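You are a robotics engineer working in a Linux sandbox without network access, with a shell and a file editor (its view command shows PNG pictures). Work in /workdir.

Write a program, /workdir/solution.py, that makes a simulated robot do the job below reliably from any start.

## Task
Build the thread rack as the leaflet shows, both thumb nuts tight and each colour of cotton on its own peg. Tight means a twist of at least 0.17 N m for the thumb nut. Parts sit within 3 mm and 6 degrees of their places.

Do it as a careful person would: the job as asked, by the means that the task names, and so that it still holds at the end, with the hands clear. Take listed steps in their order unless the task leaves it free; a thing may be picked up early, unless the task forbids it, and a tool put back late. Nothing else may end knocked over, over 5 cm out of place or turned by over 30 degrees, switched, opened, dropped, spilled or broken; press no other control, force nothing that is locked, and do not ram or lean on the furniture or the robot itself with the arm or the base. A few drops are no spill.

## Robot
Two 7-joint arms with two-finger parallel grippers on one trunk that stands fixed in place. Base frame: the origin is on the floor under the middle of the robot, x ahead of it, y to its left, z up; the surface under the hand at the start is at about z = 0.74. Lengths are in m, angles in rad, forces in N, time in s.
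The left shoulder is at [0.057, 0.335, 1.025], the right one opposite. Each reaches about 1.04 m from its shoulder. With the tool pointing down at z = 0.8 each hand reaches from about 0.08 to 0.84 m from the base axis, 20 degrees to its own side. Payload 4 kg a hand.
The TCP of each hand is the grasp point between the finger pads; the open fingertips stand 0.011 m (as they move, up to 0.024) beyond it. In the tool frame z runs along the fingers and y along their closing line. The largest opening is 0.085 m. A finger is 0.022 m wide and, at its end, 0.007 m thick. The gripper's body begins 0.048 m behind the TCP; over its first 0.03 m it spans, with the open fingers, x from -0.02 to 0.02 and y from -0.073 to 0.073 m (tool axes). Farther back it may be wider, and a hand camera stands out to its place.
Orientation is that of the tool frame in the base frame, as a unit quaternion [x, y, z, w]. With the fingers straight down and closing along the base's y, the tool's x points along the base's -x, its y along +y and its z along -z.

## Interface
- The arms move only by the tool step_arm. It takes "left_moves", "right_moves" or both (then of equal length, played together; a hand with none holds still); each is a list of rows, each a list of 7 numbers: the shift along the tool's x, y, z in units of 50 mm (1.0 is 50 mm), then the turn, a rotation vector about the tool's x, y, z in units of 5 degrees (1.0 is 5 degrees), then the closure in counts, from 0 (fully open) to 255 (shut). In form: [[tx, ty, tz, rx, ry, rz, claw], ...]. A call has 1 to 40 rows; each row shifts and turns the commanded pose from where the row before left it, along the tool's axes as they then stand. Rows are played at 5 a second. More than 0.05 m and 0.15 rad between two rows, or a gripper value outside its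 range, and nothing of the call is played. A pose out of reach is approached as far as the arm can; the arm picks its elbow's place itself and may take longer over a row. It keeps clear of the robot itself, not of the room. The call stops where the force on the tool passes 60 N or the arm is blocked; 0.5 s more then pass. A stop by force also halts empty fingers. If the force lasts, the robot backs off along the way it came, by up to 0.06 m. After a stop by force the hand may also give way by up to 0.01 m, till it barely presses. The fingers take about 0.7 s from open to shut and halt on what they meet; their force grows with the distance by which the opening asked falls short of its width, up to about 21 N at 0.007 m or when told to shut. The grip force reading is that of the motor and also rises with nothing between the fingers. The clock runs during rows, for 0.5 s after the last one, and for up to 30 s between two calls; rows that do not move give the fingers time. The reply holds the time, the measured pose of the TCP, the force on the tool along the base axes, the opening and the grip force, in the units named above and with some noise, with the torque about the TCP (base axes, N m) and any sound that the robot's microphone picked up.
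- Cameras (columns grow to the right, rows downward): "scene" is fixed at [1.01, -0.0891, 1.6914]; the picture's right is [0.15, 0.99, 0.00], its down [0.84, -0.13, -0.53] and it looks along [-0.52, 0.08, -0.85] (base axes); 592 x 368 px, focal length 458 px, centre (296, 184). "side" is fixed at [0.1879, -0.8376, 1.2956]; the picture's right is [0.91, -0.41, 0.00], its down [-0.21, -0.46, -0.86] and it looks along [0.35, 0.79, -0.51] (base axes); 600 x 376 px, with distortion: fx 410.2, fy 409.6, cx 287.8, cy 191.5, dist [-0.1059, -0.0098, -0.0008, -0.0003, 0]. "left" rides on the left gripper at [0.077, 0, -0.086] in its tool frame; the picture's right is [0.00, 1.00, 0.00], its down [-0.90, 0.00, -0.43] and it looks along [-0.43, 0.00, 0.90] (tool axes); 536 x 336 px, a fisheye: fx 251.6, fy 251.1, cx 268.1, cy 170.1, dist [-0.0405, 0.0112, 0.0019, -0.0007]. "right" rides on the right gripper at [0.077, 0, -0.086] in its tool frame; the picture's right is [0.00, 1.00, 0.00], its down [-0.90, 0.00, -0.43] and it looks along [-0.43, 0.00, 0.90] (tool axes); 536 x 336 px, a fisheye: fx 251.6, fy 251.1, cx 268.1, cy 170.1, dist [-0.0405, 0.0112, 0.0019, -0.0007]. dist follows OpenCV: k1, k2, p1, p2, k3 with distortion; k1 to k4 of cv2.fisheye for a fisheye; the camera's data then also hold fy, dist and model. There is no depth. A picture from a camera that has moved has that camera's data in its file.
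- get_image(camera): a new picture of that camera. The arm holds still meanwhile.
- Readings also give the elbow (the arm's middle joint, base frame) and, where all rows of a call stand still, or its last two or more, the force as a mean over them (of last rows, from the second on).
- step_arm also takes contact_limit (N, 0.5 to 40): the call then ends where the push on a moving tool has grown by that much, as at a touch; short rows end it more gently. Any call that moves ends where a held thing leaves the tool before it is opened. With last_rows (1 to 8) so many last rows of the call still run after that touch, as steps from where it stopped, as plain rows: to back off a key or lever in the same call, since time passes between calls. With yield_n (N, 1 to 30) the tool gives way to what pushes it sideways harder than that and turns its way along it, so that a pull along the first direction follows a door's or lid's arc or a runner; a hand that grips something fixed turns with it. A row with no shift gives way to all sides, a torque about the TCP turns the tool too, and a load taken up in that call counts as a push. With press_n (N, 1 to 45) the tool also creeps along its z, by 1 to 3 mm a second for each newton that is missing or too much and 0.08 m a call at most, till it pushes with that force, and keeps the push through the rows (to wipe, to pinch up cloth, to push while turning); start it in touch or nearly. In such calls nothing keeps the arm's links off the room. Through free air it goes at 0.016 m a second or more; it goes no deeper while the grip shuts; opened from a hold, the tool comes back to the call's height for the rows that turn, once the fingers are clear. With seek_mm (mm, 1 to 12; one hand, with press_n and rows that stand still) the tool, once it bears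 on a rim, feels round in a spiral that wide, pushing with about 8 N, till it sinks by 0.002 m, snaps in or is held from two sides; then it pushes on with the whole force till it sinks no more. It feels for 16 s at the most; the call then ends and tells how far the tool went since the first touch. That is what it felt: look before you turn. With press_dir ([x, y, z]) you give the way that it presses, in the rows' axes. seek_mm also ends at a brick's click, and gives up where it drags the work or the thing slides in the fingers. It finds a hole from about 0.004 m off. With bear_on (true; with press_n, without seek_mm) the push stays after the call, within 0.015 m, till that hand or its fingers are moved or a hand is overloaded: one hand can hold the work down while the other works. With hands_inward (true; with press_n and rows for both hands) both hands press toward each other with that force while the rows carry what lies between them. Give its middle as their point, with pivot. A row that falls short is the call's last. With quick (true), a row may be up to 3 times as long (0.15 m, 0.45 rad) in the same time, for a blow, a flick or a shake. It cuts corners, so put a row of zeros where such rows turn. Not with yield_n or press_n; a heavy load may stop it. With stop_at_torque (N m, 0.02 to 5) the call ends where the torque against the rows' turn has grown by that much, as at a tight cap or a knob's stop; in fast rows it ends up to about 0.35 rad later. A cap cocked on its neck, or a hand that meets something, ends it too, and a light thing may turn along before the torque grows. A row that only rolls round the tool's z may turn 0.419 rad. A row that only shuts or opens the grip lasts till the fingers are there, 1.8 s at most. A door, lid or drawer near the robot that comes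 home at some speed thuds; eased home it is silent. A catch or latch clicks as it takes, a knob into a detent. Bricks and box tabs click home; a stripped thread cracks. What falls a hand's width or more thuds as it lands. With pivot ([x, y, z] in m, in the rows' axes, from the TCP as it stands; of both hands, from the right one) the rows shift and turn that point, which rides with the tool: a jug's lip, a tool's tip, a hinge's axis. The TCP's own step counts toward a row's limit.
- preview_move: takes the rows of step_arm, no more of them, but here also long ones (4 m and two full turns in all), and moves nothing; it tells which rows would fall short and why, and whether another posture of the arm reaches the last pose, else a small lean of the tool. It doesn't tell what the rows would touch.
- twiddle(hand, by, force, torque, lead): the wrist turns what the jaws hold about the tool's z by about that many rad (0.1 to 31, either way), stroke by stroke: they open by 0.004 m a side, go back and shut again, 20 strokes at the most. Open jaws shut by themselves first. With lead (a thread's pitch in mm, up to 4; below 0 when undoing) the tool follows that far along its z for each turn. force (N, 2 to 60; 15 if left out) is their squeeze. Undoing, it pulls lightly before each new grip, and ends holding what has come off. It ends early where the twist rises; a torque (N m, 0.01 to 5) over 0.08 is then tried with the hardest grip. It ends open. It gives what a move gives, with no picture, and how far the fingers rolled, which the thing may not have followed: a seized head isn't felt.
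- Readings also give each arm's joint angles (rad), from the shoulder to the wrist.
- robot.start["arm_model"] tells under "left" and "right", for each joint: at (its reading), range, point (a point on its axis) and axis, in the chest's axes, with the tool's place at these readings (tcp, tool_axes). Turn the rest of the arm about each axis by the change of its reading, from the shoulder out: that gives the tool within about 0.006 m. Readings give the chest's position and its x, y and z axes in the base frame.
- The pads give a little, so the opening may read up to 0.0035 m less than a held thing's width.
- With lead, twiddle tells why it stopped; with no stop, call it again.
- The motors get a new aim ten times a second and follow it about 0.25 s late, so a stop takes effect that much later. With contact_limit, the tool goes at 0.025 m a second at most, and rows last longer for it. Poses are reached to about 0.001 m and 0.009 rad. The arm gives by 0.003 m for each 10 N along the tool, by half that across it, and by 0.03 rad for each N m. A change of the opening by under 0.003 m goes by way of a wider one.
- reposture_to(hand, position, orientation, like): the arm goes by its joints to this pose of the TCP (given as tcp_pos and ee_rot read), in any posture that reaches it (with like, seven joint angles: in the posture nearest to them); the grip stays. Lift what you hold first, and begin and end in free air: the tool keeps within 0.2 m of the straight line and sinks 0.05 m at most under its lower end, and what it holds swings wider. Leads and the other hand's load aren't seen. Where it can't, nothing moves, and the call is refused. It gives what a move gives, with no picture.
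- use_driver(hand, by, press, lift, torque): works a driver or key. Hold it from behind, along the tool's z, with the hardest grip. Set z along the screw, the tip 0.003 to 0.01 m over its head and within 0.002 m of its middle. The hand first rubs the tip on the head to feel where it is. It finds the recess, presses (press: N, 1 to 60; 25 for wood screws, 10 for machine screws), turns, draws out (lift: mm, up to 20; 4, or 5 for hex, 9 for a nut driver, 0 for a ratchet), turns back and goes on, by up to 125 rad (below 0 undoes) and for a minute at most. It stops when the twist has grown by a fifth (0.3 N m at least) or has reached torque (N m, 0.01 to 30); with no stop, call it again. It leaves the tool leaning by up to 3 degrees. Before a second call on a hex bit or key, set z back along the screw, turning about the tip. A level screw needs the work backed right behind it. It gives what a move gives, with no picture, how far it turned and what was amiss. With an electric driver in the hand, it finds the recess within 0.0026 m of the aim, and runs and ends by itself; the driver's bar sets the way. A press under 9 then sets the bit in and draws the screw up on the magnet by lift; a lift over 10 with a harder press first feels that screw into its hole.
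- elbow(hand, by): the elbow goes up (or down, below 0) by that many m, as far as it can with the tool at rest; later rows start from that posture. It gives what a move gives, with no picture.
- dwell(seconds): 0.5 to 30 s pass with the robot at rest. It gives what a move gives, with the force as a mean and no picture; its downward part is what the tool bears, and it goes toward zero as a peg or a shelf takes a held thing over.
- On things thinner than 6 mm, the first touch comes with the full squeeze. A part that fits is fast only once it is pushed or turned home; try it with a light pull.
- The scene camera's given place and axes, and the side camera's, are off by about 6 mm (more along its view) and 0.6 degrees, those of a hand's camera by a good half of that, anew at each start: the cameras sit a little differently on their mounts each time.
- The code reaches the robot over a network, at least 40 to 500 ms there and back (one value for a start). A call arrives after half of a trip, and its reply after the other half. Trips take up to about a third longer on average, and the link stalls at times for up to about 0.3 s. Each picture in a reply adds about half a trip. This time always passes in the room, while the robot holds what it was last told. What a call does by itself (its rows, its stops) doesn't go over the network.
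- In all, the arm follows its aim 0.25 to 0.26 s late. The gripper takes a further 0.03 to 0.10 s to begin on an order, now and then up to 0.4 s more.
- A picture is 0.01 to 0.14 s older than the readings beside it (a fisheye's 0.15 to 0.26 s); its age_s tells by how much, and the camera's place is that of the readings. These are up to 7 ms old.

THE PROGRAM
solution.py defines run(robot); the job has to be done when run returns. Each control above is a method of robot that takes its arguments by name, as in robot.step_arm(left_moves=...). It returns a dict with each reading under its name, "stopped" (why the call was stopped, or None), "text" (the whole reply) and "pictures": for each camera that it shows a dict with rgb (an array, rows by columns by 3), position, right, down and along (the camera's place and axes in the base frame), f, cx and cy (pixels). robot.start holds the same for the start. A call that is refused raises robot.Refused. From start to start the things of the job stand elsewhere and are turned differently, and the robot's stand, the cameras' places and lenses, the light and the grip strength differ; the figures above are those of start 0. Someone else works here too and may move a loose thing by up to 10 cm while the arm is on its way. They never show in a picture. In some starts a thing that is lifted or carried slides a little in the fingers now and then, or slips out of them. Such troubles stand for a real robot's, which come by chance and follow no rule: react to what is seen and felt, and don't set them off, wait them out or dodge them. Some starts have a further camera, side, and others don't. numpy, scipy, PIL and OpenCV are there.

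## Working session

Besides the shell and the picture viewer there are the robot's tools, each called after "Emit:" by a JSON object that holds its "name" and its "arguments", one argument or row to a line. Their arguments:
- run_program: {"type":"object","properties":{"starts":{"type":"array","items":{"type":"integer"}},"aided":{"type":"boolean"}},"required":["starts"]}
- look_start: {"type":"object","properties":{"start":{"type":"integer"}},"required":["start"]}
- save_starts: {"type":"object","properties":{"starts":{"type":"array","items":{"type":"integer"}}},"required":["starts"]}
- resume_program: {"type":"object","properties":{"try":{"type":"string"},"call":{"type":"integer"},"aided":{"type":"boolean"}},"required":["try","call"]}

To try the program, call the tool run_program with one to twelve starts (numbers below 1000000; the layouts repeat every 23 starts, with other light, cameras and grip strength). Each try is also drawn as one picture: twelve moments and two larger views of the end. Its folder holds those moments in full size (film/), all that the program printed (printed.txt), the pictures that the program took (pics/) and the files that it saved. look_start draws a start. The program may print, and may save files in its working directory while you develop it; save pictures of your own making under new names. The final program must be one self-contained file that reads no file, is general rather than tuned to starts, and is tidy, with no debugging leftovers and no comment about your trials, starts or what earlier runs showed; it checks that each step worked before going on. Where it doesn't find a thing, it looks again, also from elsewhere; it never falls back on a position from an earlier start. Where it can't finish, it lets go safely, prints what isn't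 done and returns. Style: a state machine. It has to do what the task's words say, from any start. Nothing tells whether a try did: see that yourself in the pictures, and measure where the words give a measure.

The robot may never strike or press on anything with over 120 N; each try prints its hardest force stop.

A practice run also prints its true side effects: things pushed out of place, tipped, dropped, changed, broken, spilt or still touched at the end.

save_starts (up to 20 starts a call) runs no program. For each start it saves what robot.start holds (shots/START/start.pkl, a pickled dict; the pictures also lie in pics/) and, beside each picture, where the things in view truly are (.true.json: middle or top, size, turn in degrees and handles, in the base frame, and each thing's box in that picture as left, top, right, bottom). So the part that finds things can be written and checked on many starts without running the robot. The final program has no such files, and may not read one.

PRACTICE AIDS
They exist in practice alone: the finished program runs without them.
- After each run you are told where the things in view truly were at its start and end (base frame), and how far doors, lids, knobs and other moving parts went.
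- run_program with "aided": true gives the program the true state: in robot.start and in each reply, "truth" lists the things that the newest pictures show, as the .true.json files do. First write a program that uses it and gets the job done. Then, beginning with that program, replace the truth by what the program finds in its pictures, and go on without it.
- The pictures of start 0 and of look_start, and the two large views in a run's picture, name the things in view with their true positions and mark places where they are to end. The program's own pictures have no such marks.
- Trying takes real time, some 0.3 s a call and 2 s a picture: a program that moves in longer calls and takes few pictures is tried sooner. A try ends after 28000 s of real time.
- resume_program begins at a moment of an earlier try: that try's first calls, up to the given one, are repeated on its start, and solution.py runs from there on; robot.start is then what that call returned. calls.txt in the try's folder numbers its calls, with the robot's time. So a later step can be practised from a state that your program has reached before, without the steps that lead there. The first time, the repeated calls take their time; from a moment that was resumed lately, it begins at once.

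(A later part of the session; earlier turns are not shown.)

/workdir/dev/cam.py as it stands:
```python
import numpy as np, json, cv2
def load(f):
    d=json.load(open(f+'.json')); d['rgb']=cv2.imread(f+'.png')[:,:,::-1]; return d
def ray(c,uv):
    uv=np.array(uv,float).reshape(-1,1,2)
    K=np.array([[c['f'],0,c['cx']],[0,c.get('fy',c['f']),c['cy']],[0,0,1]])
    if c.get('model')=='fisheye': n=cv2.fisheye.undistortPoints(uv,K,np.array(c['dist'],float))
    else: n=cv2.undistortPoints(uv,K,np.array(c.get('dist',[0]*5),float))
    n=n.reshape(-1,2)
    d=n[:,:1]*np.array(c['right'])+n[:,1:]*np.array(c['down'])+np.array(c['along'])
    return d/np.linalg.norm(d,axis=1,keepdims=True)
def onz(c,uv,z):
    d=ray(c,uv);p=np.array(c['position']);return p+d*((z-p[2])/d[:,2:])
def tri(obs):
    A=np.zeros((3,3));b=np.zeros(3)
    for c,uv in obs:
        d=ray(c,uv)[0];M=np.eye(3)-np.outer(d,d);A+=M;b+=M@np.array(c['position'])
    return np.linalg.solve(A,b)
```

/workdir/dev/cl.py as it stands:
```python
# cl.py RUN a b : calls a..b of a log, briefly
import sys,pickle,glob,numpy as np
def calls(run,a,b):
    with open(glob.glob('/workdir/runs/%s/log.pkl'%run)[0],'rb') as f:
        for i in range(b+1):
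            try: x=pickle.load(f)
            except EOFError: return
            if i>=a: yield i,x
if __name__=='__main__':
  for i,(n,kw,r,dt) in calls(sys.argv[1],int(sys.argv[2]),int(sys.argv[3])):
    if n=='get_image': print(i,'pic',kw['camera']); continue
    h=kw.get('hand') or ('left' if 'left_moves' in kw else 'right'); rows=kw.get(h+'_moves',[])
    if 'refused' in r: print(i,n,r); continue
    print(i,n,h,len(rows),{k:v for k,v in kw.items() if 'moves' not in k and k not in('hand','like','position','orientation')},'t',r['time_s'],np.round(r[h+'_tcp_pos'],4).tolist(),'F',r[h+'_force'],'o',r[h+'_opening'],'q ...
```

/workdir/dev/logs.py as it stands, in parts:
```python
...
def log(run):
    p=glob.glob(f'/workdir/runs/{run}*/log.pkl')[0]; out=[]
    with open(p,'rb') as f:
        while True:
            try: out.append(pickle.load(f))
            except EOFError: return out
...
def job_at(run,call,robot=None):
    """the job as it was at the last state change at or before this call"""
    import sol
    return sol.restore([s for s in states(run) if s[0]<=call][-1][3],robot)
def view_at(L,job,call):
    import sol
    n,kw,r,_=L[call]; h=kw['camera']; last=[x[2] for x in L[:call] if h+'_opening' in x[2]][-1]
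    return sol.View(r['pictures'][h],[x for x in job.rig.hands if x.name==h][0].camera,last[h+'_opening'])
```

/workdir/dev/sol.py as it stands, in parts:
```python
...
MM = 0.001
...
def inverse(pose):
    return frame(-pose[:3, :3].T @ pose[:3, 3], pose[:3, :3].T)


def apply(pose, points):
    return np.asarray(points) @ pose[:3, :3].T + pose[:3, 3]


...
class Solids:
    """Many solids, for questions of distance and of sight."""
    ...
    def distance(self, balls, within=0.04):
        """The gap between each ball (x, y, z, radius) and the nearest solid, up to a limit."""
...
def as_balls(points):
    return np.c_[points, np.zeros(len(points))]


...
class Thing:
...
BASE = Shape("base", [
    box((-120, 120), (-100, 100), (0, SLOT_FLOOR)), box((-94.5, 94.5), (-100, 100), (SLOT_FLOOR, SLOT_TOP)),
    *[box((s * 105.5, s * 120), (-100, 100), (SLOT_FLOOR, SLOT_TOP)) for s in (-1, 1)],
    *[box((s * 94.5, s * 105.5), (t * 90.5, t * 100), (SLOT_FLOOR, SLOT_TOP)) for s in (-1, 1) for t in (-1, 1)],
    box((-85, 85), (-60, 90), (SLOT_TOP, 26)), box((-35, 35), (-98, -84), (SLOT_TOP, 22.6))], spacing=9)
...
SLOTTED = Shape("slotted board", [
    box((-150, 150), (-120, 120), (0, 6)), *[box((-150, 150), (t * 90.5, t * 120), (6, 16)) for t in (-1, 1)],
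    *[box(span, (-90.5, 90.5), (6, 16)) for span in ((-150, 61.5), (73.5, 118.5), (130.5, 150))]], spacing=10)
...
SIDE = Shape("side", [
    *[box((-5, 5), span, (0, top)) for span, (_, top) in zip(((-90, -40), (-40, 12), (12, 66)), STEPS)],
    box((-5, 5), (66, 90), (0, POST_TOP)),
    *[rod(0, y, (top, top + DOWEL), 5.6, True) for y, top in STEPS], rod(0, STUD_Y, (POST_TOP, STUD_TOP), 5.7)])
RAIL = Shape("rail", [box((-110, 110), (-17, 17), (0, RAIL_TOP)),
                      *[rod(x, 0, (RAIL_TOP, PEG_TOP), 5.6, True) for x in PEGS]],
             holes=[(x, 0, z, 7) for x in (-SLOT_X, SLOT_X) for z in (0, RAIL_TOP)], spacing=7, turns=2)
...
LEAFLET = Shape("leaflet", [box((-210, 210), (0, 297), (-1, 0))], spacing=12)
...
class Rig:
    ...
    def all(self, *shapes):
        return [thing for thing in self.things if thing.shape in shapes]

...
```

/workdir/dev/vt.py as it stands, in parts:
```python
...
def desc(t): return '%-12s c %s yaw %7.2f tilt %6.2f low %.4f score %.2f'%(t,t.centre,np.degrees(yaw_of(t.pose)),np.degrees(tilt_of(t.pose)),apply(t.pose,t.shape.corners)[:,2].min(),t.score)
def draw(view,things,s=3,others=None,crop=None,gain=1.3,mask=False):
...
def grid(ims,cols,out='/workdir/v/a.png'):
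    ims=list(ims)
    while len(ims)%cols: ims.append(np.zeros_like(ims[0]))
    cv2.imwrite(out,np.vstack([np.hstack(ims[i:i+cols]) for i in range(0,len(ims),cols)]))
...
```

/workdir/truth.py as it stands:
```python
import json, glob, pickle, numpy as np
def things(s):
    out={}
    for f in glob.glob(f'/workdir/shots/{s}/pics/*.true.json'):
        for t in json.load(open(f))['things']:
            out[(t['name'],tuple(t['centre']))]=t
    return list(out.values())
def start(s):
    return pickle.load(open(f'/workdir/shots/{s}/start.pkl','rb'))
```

```bash
cd /workdir; sed -n '/plan left side/,/plan right side/p' runs/020_start33/notes.txt | grep -vE "^.{0,20} locate" | sed 's/  */ /g;s/\[ /[/g' | cut -c1-170 | head -50; echo; sed -n '/plan left side/,/plan right side/p' runs/020_start26/notes.txt | grep -vE "^.{0,20} locate" | sed 's/  */ /g;s/\[ /[/g' | cut -c1-170 | head -50
```

```text
 187.3 c112 p52 == plan left side cpu 26
 187.3 c112 p52 plan left side right 2.18 pitch 0.25 grip [-0. 78. 157.7] from [555.2 -647.7 836.1] stop None
 187.3 c112 p52 == pick left side cpu 27
 198.1 c115 p53 confirm side 0.59 0.59 129 [0.5 0.1 -0. 0. 0. 0. ]
 202.7 c117 p53 down None [0.3 0.1 -0.3 0.2 0.1 0. ] [1.4 0.4 0.2]
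 203.7 c118 p53 shut 9.90 [0.1 0.2 0.1]
 205.9 c120 p54 hold side firm 0.50 66 [-1.4 0.4 0. -0.1 0. 0. ] loose 0.47 64 [-0.3 0.5 -1.4 -0.2 0. 0. ]
 205.9 c120 p54 == place left side cpu 28
 211.0 c123 p55 hold side firm 0.63 66 [-1.1 0.4 0.1 0. 0. 0. ] loose 0.64 64 [0.2 0.4 -1.9 -0. 0.1 0. ]
 213.0 c125 p56 hold side firm 0.63 66 [-0.9 0.4 0. 0. 0. 0. ] SLID 0.68 66 [1.2 0.3 -0.3 0. 1. 0.1]
 218.9 c128 p57 hold side firm 0.66 68 [0.1 -0.1 0. 0. 0. 0. ] loose 0.66 66 [0.6 -0.1 0.8 0. 0.5 0. ]
 218.9 c128 p57 PECK left side 0 [0. -3.] -> [-0. -2.1 4.9 -0.2 -1.8 13.7] free [0.1 -0.7 0.3]
 222.4 c131 p58 hold side firm 0.66 64 [0. 0.1 -0. -0.1 -0. -0. ] loose 0.66 64 [-0.2 0.2 -0.5 -0.1 -0.3 -0. ]
 222.4 c131 p58 PECK left side 1 [0. 0.5] -> [0.3 1.4 4.6 -0. 1.4 8.2] stop [0.5 -1. 0.8]
 226.3 c134 p59 hold side firm 0.68 66 [0.1 0.2 -0. -0.2 -0. -0. ] loose 0.67 64 [-1.1 0.2 -1.9 -0.1 -1.1 -0. ]
 226.3 c134 p59 PECK left side 1 [0. 0.2] -> [-0.2 -0.9 4.3 -0.6 -0.9 8.2] stop [0.3 -0.8 0.2]
 230.1 c137 p60 hold side firm 0.66 66 [0.1 0.1 -0. -0.1 -0. 0. ] loose 0.66 64 [-0. 0.2 -0.4 -0.1 -0.2 -0. ]
 230.1 c137 p60 PECK left side 1 [0. 0.2] -> [-0. 2.1 4.1 0.2 2.1 7.6] stop [2.6 -0.2 0.4]
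 234.1 c140 p61 hold side firm 0.67 68 [0.2 0.1 -0. -0.1 -0. 0. ] loose 0.67 64 [-0.2 0.2 -0.4 -0.1 -0.3 -0. ]
 234.1 c140 p61 PECK left side 1 [0. 0.2] -> [0.2 2.3 4.5 0.1 2.3 7.6] stop [0.7 -0.1 -0.1]
 237.9 c143 p62 hold side firm 0.67 68 [0.2 0. -0. -0. -0. 0. ] loose 0.67 64 [-0.2 -0. -0.5 -0. -0.3 0.1]
 237.9 c143 p62 PECK left side 1 [0. 0.2] -> [0.1 0.2 2.9 -0.2 0.3 7.6] stop [0.7 -0.6 -0.4]
 242.1 c146 p63 hold side firm 0.68 72 [0.4 0. -0. -0. -0. 0. ] loose 0.68 64 [-0.8 -0. -1. -0. -0.8 0. ]
 242.1 c146 p63 PECK left side 1 [0. 0.5] -> [0.3 0.1 4.1 0.3 0.2 6.7] stop [-0.7 0. 0.2]
 244.3 c148 p64 hold side firm 0.57 66 [-1.3 0.2 -0. -0.1 0. -0.1] SLID 0.62 64 [-1.6 0. -3.8 0. -1.4 -0. ]
 244.3 c148 p64 HOME left side [0.1 -0.7 3. 0.1 -0.7 5.8] [1.9 -0.7 3.7]
 246.6 c150 p65 hold side firm 0.53 62 [0.2 0. -0. 0. -0. -0. ] SLID 0.64 56 [-4.7 -0.1 -1.5 0.1 -3.9 -0. ]
 246.6 c150 p65 HOME left side [-0.2 -9.6 -1.3 -0.3 -9.2 10.2] [1.7 -0.4 7.2]
 252.8 c153 p66 hold side firm 0.58 56 [0.2 0.2 0.1 -0.2 0. 0. ] SLID 0.65 58 [2.5 0.2 2.5 -0.2 2. -0. ]
 252.8 c153 p66 PECK left side 1 [0. 0.5] -> [-0.1 6.3 3.4 -0. 6.5 -4.3] free [-1.6 0.8 -2.2]
 252.8 c153 p66 == check left side cpu 29
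 257.3 c157 p67 refit left side 0.71 121 [0. 0.3 0. -0. 0.1 -0. ] off [-0. 0.3 0. 0.1 0.3 -0. ]
 257.3 c157 p67 astray 0.71 [-0. -0.5 0.1 0.3 -0.5 -0.8]
 257.3 c157 p67 == choose left side cpu 29
 257.3 c157 p67 == plan right side cpu 29

 169.3 c109 p50 == plan left side cpu 24
 169.3 c109 p50 plan left side right 2.15 pitch 14.94 grip [0. 23.2 82.4] from [497.1 -749.8 836.5] stop None
 169.3 c109 p50 == pick left side cpu 25
 197.2 c113 p51 confirm side 0.66 0.66 146 [-0.1 -0.5 0. -0. 0. 0.1]
 201.7 c115 p51 down None [0.1 -0.5 -0.7 -0. -0. 0.1] [0.1 -0.1 -0.2]
 202.8 c116 p51 shut 9.80 [-0.2 0.1 0. ]
 205.0 c118 p52 hold side firm 0.63 95 [-0.2 0.1 0.1 -0. -0. 0. ] loose 0.64 93 [0.2 0.2 -0.5 0. -0.6 0. ]
 205.0 c118 p52 == place left side cpu 25
 208.8 c121 p53 hold side firm 0.61 92 [-0.1 0.3 0. 0.2 0. 0.1] SLID 0.67 88 [0.7 0.3 -0.3 0.3 -1.6 0.2]
 211.0 c123 p54 hold side firm 0.65 89 [0.2 -0. -0.1 -0. 0. -0.1] loose 0.69 88 [0.1 -0.1 -1. -0.2 1.1 -0.2]
 216.1 c126 p55 hold side firm 0.64 90 [0.1 0.1 -0. 0.2 0. -0. ] loose 0.67 88 [0. 0.1 -0.9 0.2 1.1 -0. ]
 216.1 c126 p55 PECK left side 0 [0. -3.] -> [0.4 -2.8 6.4 -0.2 -2.5 15.7] stop [-0.9 0. -0.7]
 220.0 c129 p56 hold side firm 0.67 90 [-0.1 -0. 0. -0.1 -0. -0.1] loose 0.69 88 [-0.2 -0.1 -1.2 -0.3 1.7 -0.2]
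 220.0 c129 p56 PECK left side 1 [0. 0.5] -> [0.6 0.7 3.4 0.2 0.7 6.2] stop [-0.4 0.3 -0.3]
 222.3 c131 p57 hold side firm 0.61 90 [-0.4 -0. 0.1 -0. 0. -0.1] loose 0.62 90 [-0.2 -0.1 -0.3 -0.2 0.1 -0.1]
 222.3 c131 p57 HOME left side [0.3 1.6 3.6 0.2 1.6 3.8] [-0.9 -0.2 0.5]
 224.3 c133 p58 hold side firm 0.62 90 [-0.2 -0. 0. -0.1 0. -0.1] loose 0.66 91 [-0.6 -0.1 -1.6 -0.4 2.6 -0.2]
 224.3 c133 p58 HOME left side [0.3 1.7 3.6 0.1 1.7 3.5] [-0.5 -0.2 0.4]
 224.3 c133 p58 == check left side cpu 26
 229.2 c137 p59 refit left side 0.50 160 [0. -0.1 -0. -0. 0. 0.1] off [0.1 -0.1 0. -0.1 -0.1 -0. ]
 229.2 c137 p59 astray 0.66 [0.2 -1.7 9.7 -0.1 -2.4 -6.3]
 241.2 c143 p62 refit left side 0.43 446 [-0.1 1.1 0. -0. 0.1 -0.2] off [-0.4 1.1 0. 0.1 1.1 -0. ]
 241.2 c143 p62 astray 0.71 [0. -1.2 9.3 0.1 -1.4 0.4]
 241.2 c143 p62 TROUBLE the side does not sit in its place
 241.2 c143 p62 == search_near left side cpu 26
 257.1 c157 p69 found side 1 [(0.73, [447, -439, 846], 3)]
 257.1 c157 p69 == choose left side cpu 28
 257.1 c157 p69 == plan left side cpu 28
 257.1 c157 p69 plan left side right 1.76 pitch 3.03 grip [-0. 78. 150.7] from [447.2 -439.4 846.9] stop None
 257.1 c157 p69 == pick left side cpu 28
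 262.7 c160 p70 confirm side 0.66 0.66 129 [0.1 -0.6 -0. -0. -0. -0. ]
 267.2 c162 p70 down None [0.3 -0.2 0.6 -0.2 0.2 -0.2] [0. 0.6 0.5]
 268.5 c163 p70 shut 9.70 [0.1 0.1 0.1]
 270.7 c165 p71 hold side firm 0.62 69 [0. 0. -0. 0.2 -0. 0. ] loose 0.62 69 [-0.1 -0.3 0.4 0.2 -0. 0.2]
 270.7 c165 p71 == place left side cpu 28
 272.0 c167 p72 hold side firm 0.62 69 [0.1 0. -0. 0.1 -0. 0. ] loose 0.63 69 [0.1 -0.2 -1.2 0.1 0.1 0.1]
 274.1 c169 p73 hold side firm 0.64 69 [0. 0.1 -0. 0.1 -0. 0. ] loose 0.62 71 [1.1 -0.1 2.2 0.1 1.1 0.1]
 279.5 c172 p74 hold side firm 0.61 68 [-0. 0.1 -0. 0.1 -0. 0. ] loose 0.61 69 [0. -0.2 -1.3 0.1 0.1 0.2]
 279.5 c172 p74 PECK left side 0 [0. -3.] -> [0.1 -4.5 4.3 -0.1 -4.2 13.7] free [-0.1 1.1 -1.2]
 284.3 c175 p75 hold side firm 0.61 66 [-0.2 0.1 0. 0. -0. 0. ] loose 0.63 66 [-1. 0. -1.1 0. -0.8 0.1]
 284.3 c175 p75 PECK left side 1 [0. 0.5] -> [0. 0.2 4.5 0. 0.2 5.2] free [0.7 0.4 -0.7]
 286.4 c177 p76 hold side firm 0.60 66 [0.3 0.1 -0. 0. -0. 0. ] loose 0.60 65 [-0.5 -0. -0.2 0. -0.4 0.1]
 286.4 c177 p76 HOME left side [0.3 1. 0.3 0.2 1. 0.7] [-0.1 0.1 4.8]
 286.4 c177 p76 == check left side cpu 29
 291.9 c181 p77 refit left side 0.67 130 [0.1 0.1 0. -0. 0.1 -0.1] off [-0. 0.1 0. 0.3 0.1 -0. ]
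 291.9 c181 p77 astray 0.68 [-0. -0.3 0.1 0.6 -0.3 -0.9]
 291.9 c181 p77 == choose left side cpu 29
 291.9 c181 p77 == plan right side cpu 29
```

```bash
cd /workdir; sed -n '/plan top rail/,/plan white/p' runs/020_start26/notes.txt | grep -E "plan top rail [lr]|down|shut|homed|found|confirm rail" | sed 's/  */ /g;s/\[ /[/g' | cut -c1-170 | head -50; grep "found rail" runs/020_start26/notes.txt | head -2; grep -E "refit (left|right) side" runs/020_start33/notes.txt | awk '$7>100' | sed 's/  */ /g;s/\[ /[/g' | cut -c1-150 | head -40
```

```text
 415.1 c264 p107 plan top rail right 3.40 pitch 0.00 grip [0. 0. 25.5] from [429.2 -601.8 759. ] stop None
 419.7 c267 p108 confirm rail 0.80 0.80 147 [0.7 0.1 0. -0. 0. -0.6]
 422.5 c268 p108 down stopped in row 10 (right hand): the force on the tool changed by as much as was asked; the commanded pose now lies on the row's line, as far along a
 422.5 c268 p108 shut 38.10 [-0.1 0. -0.3]
 443.9 c285 p115 found rail 1 [(0.82, [428, -601, 758], 0)]
 443.9 c285 p115 plan top rail right 3.77 pitch 0.00 grip [0. 0. 25.5] from [429. -601.6 759. ] stop None
 451.6 c288 p116 confirm rail 0.81 0.81 145 [0.4 0. 0. -0. -0. -0.1]
 454.3 c289 p116 down stopped in row 9 (right hand): the force on the tool changed by as much as was asked; the commanded pose now lies on the row's line, as far along as
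 454.3 c289 p116 shut 38.10 [-0.2 -1.1 0.5]
 476.8 c306 p123 found rail 1 [(0.84, [429, -601, 759], 0)]
 476.8 c306 p123 plan top rail right 4.39 pitch 0.00 grip [-44. 0. 25.5] from [429.2 -601.7 759. ] stop None
 482.9 c309 p124 confirm rail 0.81 0.81 164 [-0.3 0. 0. -0. 0. -0. ]
 485.7 c310 p124 down stopped in row 9 (right hand): the force on the tool changed by as much as was asked; the commanded pose now lies on the row's line, as far along as
 485.7 c310 p124 shut 38.10 [-0.4 -0.6 -0.7]
 504.5 c326 p131 found rail 1 [(0.83, [429, -601, 758], 0)]
 504.5 c326 p131 plan top rail right 4.73 pitch 0.00 grip [44. 0. 25.5] from [429. -601.5 759. ] stop None
 508.4 c329 p132 confirm rail 0.80 0.80 112 [0.1 -0.3 0. -0. 0. -0. ]
 510.9 c330 p132 down stopped in row 8 (right hand): the force on the tool changed by as much as was asked; the commanded pose now lies on the row's line, as far along as
 510.9 c330 p132 shut 38.10 [-0.2 0. -0.1]
 529.4 c346 p139 found rail 1 [(0.84, [428, -601, 758], 0)]
 529.4 c346 p139 plan top rail right 5.03 pitch 0.00 grip [-44. -0. 25.5] from [428.9 -601.6 759. ] stop None
 536.0 c349 p140 confirm rail 0.83 0.83 163 [0.1 0.3 0. -0. -0. -0. ]
 538.8 c350 p140 down stopped in row 9 (right hand): the force on the tool changed by as much as was asked; the commanded pose now lies on the row's line, as far along as
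 538.8 c350 p140 shut 38.10 [-1.2 -0.1 1.2]
 558.7 c367 p147 found rail 1 [(0.85, [429, -601, 759], 0)]
 558.7 c367 p147 plan top rail right 5.13 pitch 0.00 grip [44. 0. 25.5] from [429.2 -601.6 759. ] stop None
 565.4 c370 p148 confirm rail 0.82 0.82 106 [-0.6 0.1 -0. -0. 0. -0. ]
 568.1 c371 p148 down stopped in row 9 (right hand): the force on the tool changed by as much as was asked; the commanded pose now lies on the row's line, as far along as
 568.1 c371 p148 shut 37.30 [-0.2 1.6 -0.4]
 591.7 c390 p155 found rail 1 [(0.85, [429, -601, 759], 0)]
 591.7 c390 p155 plan top rail right 6.08 pitch 0.00 grip [22. -0. 40.7] from [429.1 -601.1 759. ] stop None
 594.8 c392 p156 confirm rail 0.78 0.78 195 [-0.2 0.2 0. 0. 0. 0. ]
 597.7 c393 p156 down None [-0.7 0.4 -0.1 -0. 0.2 0.3] [-0.5 -0.7 0.4]
 598.8 c394 p156 shut 6.00 [0.2 0.2 0.1]
 169.3 c109 p50 found rail 3 [(0.85, [429, -601, 759], 0), (0.82, [360, -857, 774], 0), (0.82, [267, -804, 774], 0)]
 443.9 c285 p115 found rail 1 [(0.82, [428, -601, 758], 0)]
```

```bash
cd /workdir/dev; python3 cl.py 020_start26 266 270 | cut -c1-330; grep "down stopped" ../runs/020_start26/notes.txt | sed 's/.*tool got//;s/  */ /g' | cut -c1-200; cat > c2.py <<'E'
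from vt import *
from logs import *
run='020_start26'; L=log(run); job=job_at(run,268); T=job.rig.things
rail=min(job.rig.all(RAIL),key=lambda t:np.linalg.norm(t.centre-[.429,-.6,.759])); print(desc(rail))
for o in T:
    d=Solids(o.solids).distance(as_balls(apply(rail.pose,RAIL.edges[:,:3]))).min()
    if o is not rail and d<.04: print(desc(o),d/MM, apply(inverse(rail.pose),apply(o.pose,o.shape.corners))[:8].round(4)/MM if o.shape is SLOTTED else '')
ims=[]
for c in range(266,300):
    if L[c][0]=='get_image' and len(ims)<4:
        v=view_at(L,job,c); ims.append(draw(v,[t for t in T if t.shape in (RAIL,SLOTTED,BASE)],s=2,others=T,crop=(rail.centre,150)))
grid(ims,2)
E
python3 c2.py
```

```text
266 step_arm right 9 {} t 419.7 [0.4288, -0.6029, 0.8057] F [-0.2, 0.0, 0.6] o 0.0381 q [-0.67, 0.66, -0.04, 1.78, 0.04, 0.7, 0.62]  
267 pic right
268 step_arm right 10 {'contact_limit': 4} t 422.5 [0.4296, -0.6012, 0.7729] F [-0.1, 0.0, -0.3] o 0.0381 q [-0.66, 0.73, -0.04, 1.8, 0.04, 0.61, 0.62] stopped in row 10 (right hand): the force on the tool changed by as much as was asked; the commanded pose now  
269 step_arm right 1 {} t 423.4 [0.4295, -0.6012, 0.7729] F [0.6, 0.2, 1.0] o 0.0381 q [-0.66, 0.73, -0.04, 1.8, 0.04, 0.61, 0.62]  
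270 step_arm right 7 {} t 425.4 [0.4293, -0.6019, 0.8124] F [-0.3, -0.9, 0.0] o 0.0381 q [-0.67, 0.65, -0.04, 1.78, 0.03, 0.72, 0.62]  
 [-0.2 -0.9 -7.4 0.2 -0.1 -0.1] [-0.1 0. -0.3]
 [ 0.4 -0.4 -7.6 0.2 -0.1 0. ] [-0.2 -1.1 0.5]
 [ 0.4 0.1 -7.6 0. -0.1 0. ] [-0.4 -0.6 -0.7]
 [-0.9 0.3 -7.4 -0.1 -0.2 0.3] [-0.2 0. -0.1]
 [-0.6 -0.5 -7.1 -0. -0.2 -0.1] [-1.2 -0.1 1.2]
 [-0.8 1.3 -6.3 -0.4 -0.1 0.1] [-0.2 1.6 -0.4]
rail         c [ 0.4292 -0.6018  0.759 ] yaw -179.06 tilt   0.00 low 0.7400 score 0.85
base         c [ 0.3481 -0.4514  0.753 ] yaw -171.13 tilt   0.00 low 0.7400 score 0.71 29.136167150946495 
slotted board c [ 0.3723 -0.7512  0.748 ] yaw    0.53 tilt   0.00 low 0.7400 score 0.44 11.003270248355983 [[210.1 267.3   0. ]
 [210.1 267.3   6. ]
 [208.4  27.3  -0. ]
 [208.4  27.3   6. ]
 [-89.9 269.4   0. ]
 [-89.9 269.4   6. ]
 [-91.6  29.4  -0. ]
 [-91.6  29.4   6. ]]
```

View /workdir/v/a.png

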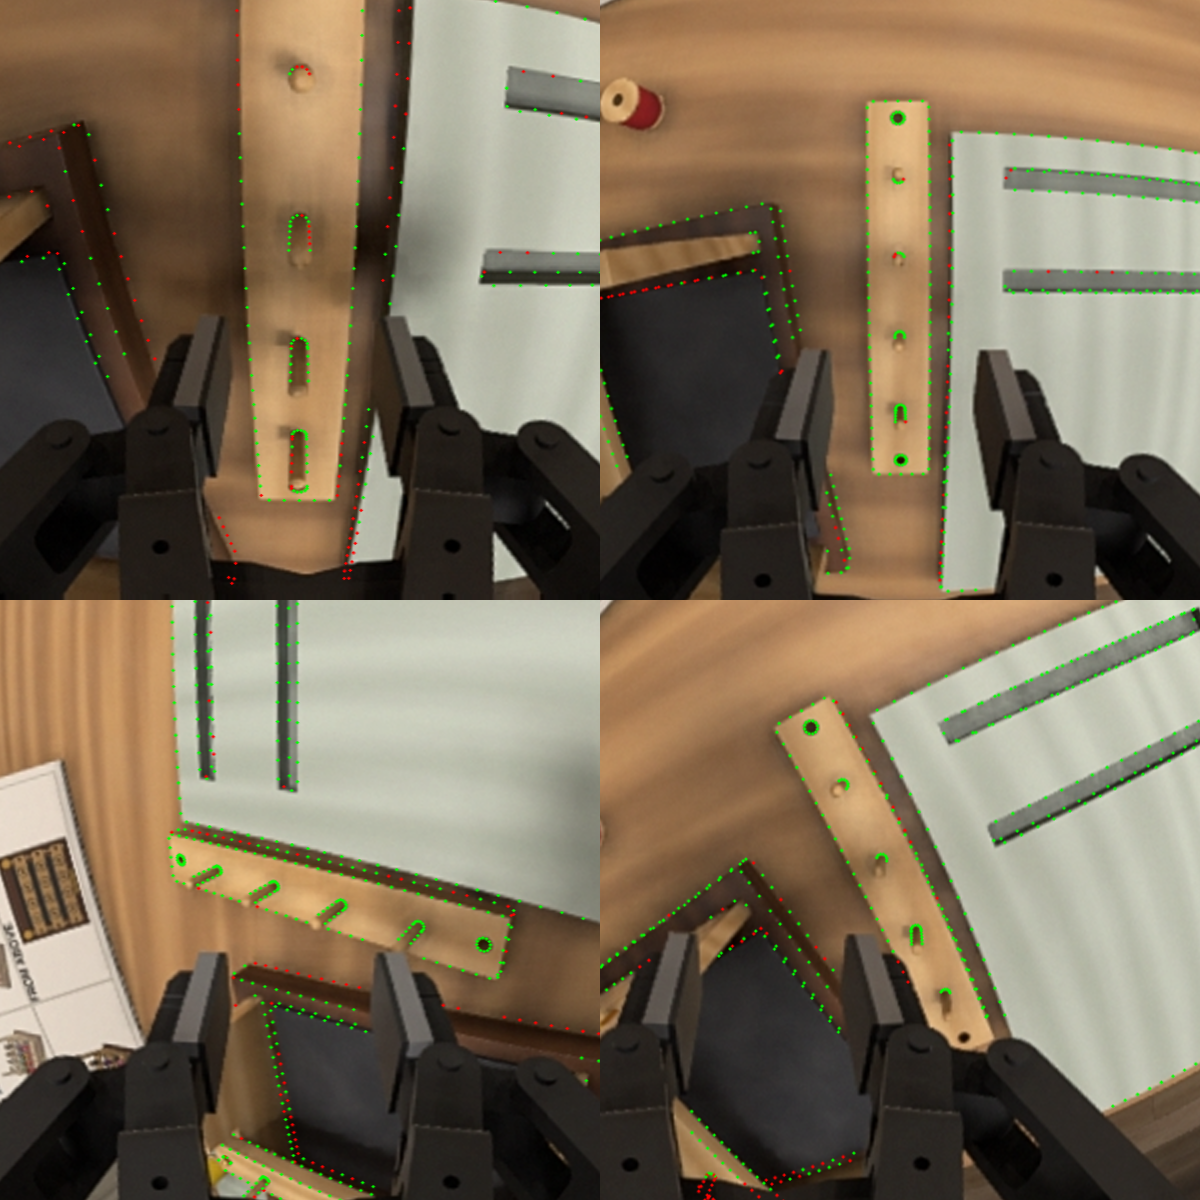

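```bash
cd /workdir/dev; cat > c3.py <<'E'
from vt import *
from logs import *
ims=[]
for run,cs in (('020_start62',(127,132,288)),('020_start36',(146,151))):
  L=log(run)
  for c in cs:
    job=job_at(run,c-1 if c not in (132,151) else c-6); T=job.rig.things; m=job.move
    goal=Thing(SIDE,m.stop); print(run,c,desc(goal))
    P=apply(goal.pose,SIDE.edges[:,:3]); print('   ',[(str(o),round(Solids(o.solids).distance(as_balls(P[P[:,2]>P[:,2].min()+.002])).min()/MM,1)) for o in T if Solids(o.solids).distance(as_balls(P)).min()<.03])
    v=view_at(L,job,c); ims.append(draw(v,[t for t in T if t.shape is not LEAFLET]+[goal],s=1.2,others=T))
grid(ims,2)
E
python3 c3.py; python3 cl.py 020_start36 147 150 -t| cut -c1-200,330-460;  python3 cl.py 020_start62 289 292 -t| cut -c1-200,330-460
```

```text
020_start62 127 side         c [ 0.6539 -0.0716  0.8305] yaw -134.31 tilt   0.00 low 0.7400 score 0.00
    [('slotted board', np.float64(9.5)), ('rail', np.float64(-4.7)), ('purple reel', np.float64(16.3))]
020_start62 132 side         c [ 0.6539 -0.0716  0.8305] yaw -134.31 tilt   0.00 low 0.7400 score 0.00
    [('slotted board', np.float64(9.5)), ('rail', np.float64(-4.7)), ('purple reel', np.float64(16.3))]
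020_start62 288 side         c [0.4563 0.2254 0.8465] yaw -104.31 tilt   0.00 low 0.7560 score 0.00
    [('board', np.float64(3.0)), ("board's pins", np.float64(6.1)), ('green reel', np.float64(14.9)), ('teal reel', np.float64(17.4)), ('thumb nut', np.float64(25.1))]
020_start36 146 side         c [0.4508 0.1514 0.8465] yaw -105.07 tilt   0.00 low 0.7560 score 0.00
    [('board', np.float64(3.0)), ("board's pins", np.float64(20.9)), ('tie bar', np.float64(14.4))]
020_start36 151 side         c [0.4508 0.1514 0.8465] yaw -105.07 tilt   0.00 low 0.7560 score 0.00
    [('board', np.float64(3.0)), ("board's pins", np.float64(20.9)), ('tie bar', np.float64(14.4))]
147 step_arm right 23 {'contact_limit': 2.5} t 261.0 [0.5238, 0.1192, 0.905] F [0.5, 0.3, 0.2] o 0.024 q [-0.3, 1.42, -1.21, 1.93, 0.4, -0.29, 1.05] stopped in row 10 (right hand): the force on the tomuch as was asked; the commanded pose now lies on the row's line, as far along as the tool got
148 step_arm right 1 {} t 262.0 [0.5225, 0.1194, 0.905] F [0.7, -0.2, 0.4] o 0.0324 q [-0.3, 1.41, -1.21, 1.93, 0.39, -0.3, 1.05]  |
149 step_arm right 7 {} t 264.0 [0.5242, 0.1177, 0.9447] F [-0.7, 0.6, -0.3] o 0.0324 q [-0.32, 1.31, -1.24, 1.93, 0.35, -0.26, 1.01]  |
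150 step_arm right 5 {} t 265.6 [0.5224, 0.1177, 0.9705] F [0.7, -0.6, 0.3] o 0.0324 q [-0.32, 1.25, -1.27, 1.94, 0.32, -0.24, 0.97]  |
289 step_arm right 23 {'contact_limit': 2.5} t 610.6 [0.522, 0.194, 0.8998] F [0.0, 0.0, -0.9] o 0.0256 q [0.09, 1.53, -1.12, 1.99, 0.24, -1.19, 1.14] stopped in row 11 (right hand): the force on the s much as was asked; the commanded pose now lies on the row's line, as far along as the tool got
290 step_arm right 1 {} t 611.9 [0.5219, 0.1939, 0.8998] F [-0.4, -0.4, 0.4] o 0.0346 q [0.09, 1.52, -1.13, 1.99, 0.22, -1.18, 1.14]  |
291 step_arm right 7 {} t 614.1 [0.5218, 0.1935, 0.9395] F [0.4, -0.5, -0.2] o 0.0346 q [0.09, 1.43, -1.17, 2.01, 0.13, -1.17, 1.14]  |
292 step_arm right 5 {} t 616.0 [0.5212, 0.1946, 0.9643] F [-0.4, -0.6, -0.2] o 0.0346 q [0.08, 1.37, -1.2, 2.02, 0.07, -1.15, 1.15]  |
```

View /workdir/v/a.png

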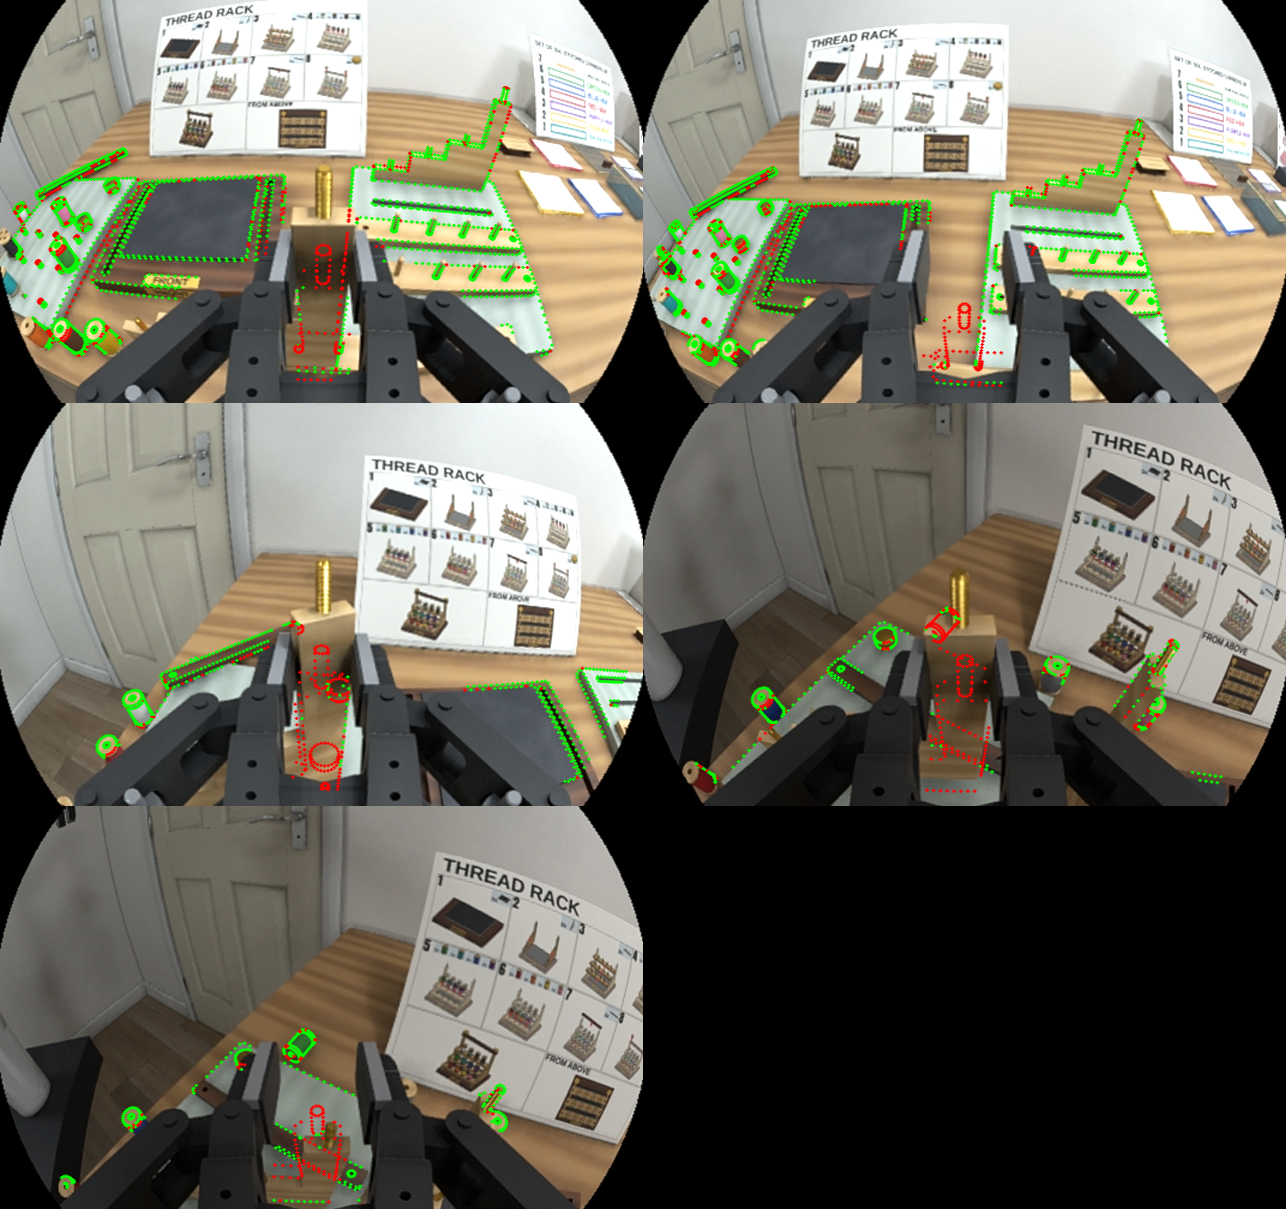

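```bash
cd /workdir/dev; cat ../src/10_solids.py; cat > c4.py <<'E'
from vt import *
from logs import *
for run,c in (('020_start62',287),('020_start36',145)):
    job=job_at(run,c); T=job.rig.things; goal=Thing(SIDE,job.move.stop)
    P=apply(goal.pose,np.array([[x,y,5] for x in (-5,0,5) for y in range(-90,91,2)])*MM)
    print(run,[(str(o),round(float(Solids(o.solids).distance(as_balls(P)).min()/MM),1)) for o in T if Solids(o.solids).distance(as_balls(P)).min()<.02])
E
python3 c4.py; grep -E "refit (left|right) side 0.[0-9]+ [0-9]{3}" ../runs/020_start33/notes.txt | sed 's/  */ /g;s/\[ /[/g' | cut -c1-150 | head -40
```

```text
# ---------------------------------------------------------------- solids

@dataclass
class Solid:
    """A box, or a cylinder along its own z; a domed one shows no rim at its top."""
    pose: np.ndarray
    half: np.ndarray
    round: bool = False
    domed: bool = False

    def moved(self, pose):
        return Solid(pose @ self.pose, self.half, self.round)

    def corners(self):
        if self.round:
            ring = [heading(angle) for angle in np.arange(12) * np.pi / 6]
            return apply(self.pose, [(point + end * Z) * self.half for point in ring for end in (-1, 1)])
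        return apply(self.pose, np.array(list(itertools.product((-1, 1), repeat=3))) * self.half)

    def balls(self):
        """Balls (x, y, z, radius) that fill it, and its corners as balls of no size."""
        radius = self.half.min()
        spans = [np.linspace(radius - half, half - radius, 1 + int(np.ceil(1.2 * (half - radius) / radius - 0.05)))
                 for half in self.half]
        centres = apply(self.pose, list(itertools.product(*spans)))
        corners = self.corners()[:0 if self.round and radius < 4 * MM else None]
        return np.vstack([np.c_[centres, np.full(len(centres), radius)], np.c_[corners, np.zeros(len(corners))]])


def box(xs, ys, zs):
    """A box from its ranges in millimetres."""
    ranges = np.sort(np.array([xs, ys, zs], float), axis=1) * MM
    return Solid(frame(ranges.mean(axis=1)), (ranges[:, 1] - ranges[:, 0]) / 2)


def rod(x, y, zs, diameter, domed=False):
    """An upright cylinder, in millimetres."""
    radius = diameter / 2
    solid = box((x - radius, x + radius), (y - radius, y + radius), zs)
    return Solid(solid.pose, solid.half, True, domed)


def strut(start, end, width, thickness):
    """A link between two points (y, z), in millimetres."""
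    start, end = np.r_[0, start] * MM, np.r_[0, end] * MM
    half = np.array([width * MM, thickness * MM, np.linalg.norm(end - start) + thickness * MM]) / 2
    return Solid(frame_zx((start + end) / 2, end - start, X), half)


class Solids:
    """Many solids, for questions of distance and of sight."""

    def __init__(self, solids):
        self.axes = np.array([solid.pose[:3, :3] for solid in solids]).reshape(-1, 3, 3)
        self.centres = np.array([solid.pose[:3, 3] for solid in solids]).reshape(-1, 3)
        self.half = np.array([solid.half for solid in solids]).reshape(-1, 3)
        self.round = np.array([solid.round for solid in solids], bool)
        self.extent = np.einsum("nij,nj->ni", np.abs(self.axes), self.half)

    def distance(self, balls, within=0.04):
        """The gap between each ball (x, y, z, radius) and the nearest solid, up to a limit."""
        result = np.full(len(balls), within)
        low, high = balls[:, :3] - balls[:, 3:] - within, balls[:, :3] + balls[:, 3:] + within
        near = np.all((self.centres + self.extent > low.min(0)) & (self.centres - self.extent < high.max(0)), axis=1)
        order = np.argsort(low[:, 2])
        low, high = low[order].T.copy(), high[order].T.copy()
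        for index in np.flatnonzero(near):
            least, most = self.centres[index] - self.extent[index], self.centres[index] + self.extent[index]
            end = np.searchsorted(low[2], most[2])
            close = order[:end][(low[0, :end] < most[0]) & (high[0, :end] > least[0])
                                & (low[1, :end] < most[1]) & (high[1, :end] > least[1])]
            if not len(close):
                continue
            local = (balls[close, :3] - self.centres[index]) @ self.axes[index]
            beyond = np.abs(local) - self.half[index]
            if self.round[index]:
                beyond = np.c_[np.hypot(local[:, 0], local[:, 1]) - self.half[index, 0], beyond[:, 2]]
            signed = np.linalg.norm(np.maximum(beyond, 0), axis=1) + np.minimum(beyond.max(axis=1), 0)
            result[close] = np.minimum(result[close], signed - balls[close, 3])
        return result

    def hide(self, eye, points, grow=-0.15 * MM):
        """Which points cannot be seen from the eye."""
        rays, towards = unit(points - eye), self.centres - eye
        ranges = np.linalg.norm(points - eye, axis=1)
        along = rays @ towards.T
        size = np.linalg.norm(self.half, axis=1) + 2 * max(grow, 0)
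        ray, solid = np.nonzero((np.sum(towards ** 2, axis=1) - along ** 2 < size ** 2)
                                & (along - size < ranges[:, None]))
        start = np.einsum("ni,nij->nj", -towards, self.axes)[solid]
        step = np.einsum("ni,nij->nj", rays[ray], self.axes[solid]) + 1e-12
        half = self.half[solid] + grow
        first, second = (-half - start) / step, (half - start) / step
        enter, leave = np.minimum(first, second).max(axis=1), np.maximum(first, second).min(axis=1)
        flat = np.sum(step[:, :2] ** 2, axis=1)
        middle = -np.sum(start[:, :2] * step[:, :2], axis=1) / flat
        chord = middle ** 2 - (np.sum(start[:, :2] ** 2, axis=1) - half[:, 0] ** 2) / flat
        chord = np.where(self.round[solid], np.sign(chord) * np.sqrt(np.abs(chord)), np.inf)
        enter, leave = np.maximum(enter, middle - chord), np.minimum(leave, middle + chord)
        hidden = np.zeros(len(points), bool)
        hidden[ray[(enter < leave) & (leave > 0) & (enter < ranges[ray])]] = True
        return hidden


def as_balls(points):
    return np.c_[points, np.zeros(len(points))]


# ---------------------------------------------------------------- the hand

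def fingertip(opening):
    """How far the fingertips stand beyond the tool's point."""
    return np.sqrt(0.05715 ** 2 - (opening / 2 - 0.0049) ** 2) - 0.0324


def finger_solids(opening):
    half, tip = opening / 2 / MM, fingertip(opening) / MM
    knuckle = (58 + 0.1 * half, -64 - 0.55 * half)
    finger = [box((-11, 11), (half, half + 7.5), (tip - 38, tip)),
              box((-14, 14), (half, half + 14), (tip - 50, tip - 36)),
              strut((half + 8, tip - 47), (half + 24, tip - 51), 28, 14),
              strut((half + 24, tip - 51), knuckle, 24, 14),
              strut((half + 8, tip - 47), (13, -78), 39, 14)]
    return finger + [solid.moved(turn(np.pi * Z)) for solid in finger]


PALM = [box((-16, 16), (-40, 40), (-100, -58))]
HOUSING = [rod(0, 0, (-300, -95), 78), box((-56, -30), (-20, 20), (-120, -84)),
           box((65, 100), (-15, 15), (-114, -82)), box((35, 80), (-45, 45), (-170, -128))]


@functools.lru_cache(maxsize=None)
def hand_balls(millimetres):
    """Balls for the hand at this opening, with more to spare the farther they are from the fingertips."""
    balls = np.vstack([solid.balls() for solid in finger_solids(millimetres * MM) + PALM + HOUSING])
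    balls[:, 3] += np.clip(-0.06 * balls[:, 2], 0, 5 * MM)
    return balls

020_start62 [('board', 5.0), ("board's pins", -1.2), ('green reel', 11.9), ('teal reel', 17.0)]
020_start36 [('board', 5.0), ("board's pins", -1.7), ('tie bar', 14.4)]
 257.3 c157 p67 refit left side 0.71 121 [0. 0.3 0. -0. 0.1 -0. ] off [-0. 0.3 0. 0.1 0.3 -0. ]
 295.2 c183 p75 refit right side 0.71 127 [-0.1 0.6 -0. -0. -0. -0. ] off [-0.2 0.6 0. -0. 0.6 -0. ]
 312.5 c195 p81 refit left side 0.72 767 [0.3 -0. -0. 0. -0.1 0.1] off [0.3 0.2 -0. 0.3 0.2 -0. ]
 312.5 c195 p81 refit right side 0.73 787 [-0.3 -0.2 0. 0. 0.2 0.2] off [-0.1 0.4 0. -0.6 0.4 0. ]
 329.6 c207 p85 refit left side 0.71 155 [-0.5 -0.3 0. -0. -0.2 -0. ] off [-0.2 -0.1 0. -0.2 -0.1 -0. ]
 329.6 c207 p85 refit right side 0.70 161 [0.1 -0.1 0. -0. 0.4 -0.2] off [-0.3 0.4 0. -0.2 0.4 0. ]
 334.7 c210 p86 refit left side 0.70 136 [-0.5 -0.3 0. -0. -0.2 -0. ] off [-0.3 -0. 0. -0.2 -0. -0. ]
 334.7 c210 p86 refit right side 0.62 127 [0.2 -0.1 0. -0. 0.4 -0.2] off [-0.3 0.3 0. -0.1 0.3 0. ]
 338.0 c213 p87 refit left side 0.69 102 [-0.4 -0.2 0. -0. -0.1 -0.1] off [-0.2 0.1 -0. -0. 0.1 -0. ]
 338.0 c213 p87 refit right side 0.67 106 [0.2 -0.1 0. -0. 0.3 -0.2] off [-0.2 0.4 0. -0.1 0.4 0. ]
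 363.6 c231 p93 refit right side 0.67 174 [0.5 -0.4 -0. 0. -0. -0.2] off [0. 0.1 0. 0.2 0.1 0. ]
 368.7 c234 p94 refit right side 0.68 152 [0.5 -0.3 0. 0. -0.1 -0.1] off [0.2 0.1 0. 0.1 0.1 0. ]
 372.1 c237 p95 refit right side 0.66 115 [0.5 -0.3 0. 0. -0.2 -0.1] off [0.2 0.1 0. 0.2 0.1 0. ]
 374.8 c239 p96 refit right side 0.65 107 [0.4 -0.3 0. 0. -0.1 -0.1] off [0.1 0.2 0. -0. 0.2 0. ]
 826.8 c536 p201 refit left side 0.57 432 [-1.6 -0.6 0. 0. -0.2 0.1] off [-1.1 -0.4 -0. -1.5 -0.4 0. ]
 826.8 c536 p201 refit right side 0.63 479 [-1.2 -0.7 -0. 0. -0.1 0.2] off [-1.1 -0.2 0. -2. -0.2 0. ]
1034.7 c620 p219 refit right side 0.64 102 [-0.9 0.1 0. 0. 0.7 -0.2] off [-2.3 -0.1 0. -2.7 -0.1 0. ]
1036.9 c622 p220 refit right side 0.68 191 [-1.2 0.1 0. 0. 0.9 -0.2] off [-2.6 -0.1 0. -2.9 -0.1 0. ]
1041.8 c625 p221 refit right side 0.63 166 [-1.1 0.1 0. 0. 1.2 0. ] off [-2.2 -0.1 0. -3.1 -0.1 0. ]
1046.9 c628 p222 refit right side 0.59 147 [-0.5 -0. 0. 0. 1.2 0.3] off [-1.2 -0.2 0. -3. -0.2 0. ]
1188.8 c676 p230 refit left side 0.59 591 [-0.3 0.5 0. -0. -0.1 -0.3] off [-1.8 0.1 -0. -1.4 0.1 -0. ]
1188.8 c676 p230 refit right side 0.53 411 [-1.3 0.1 -0. 0. 0.4 -0.1] off [-2.5 -0. -0. -3.2 -0.1 0. ]
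```

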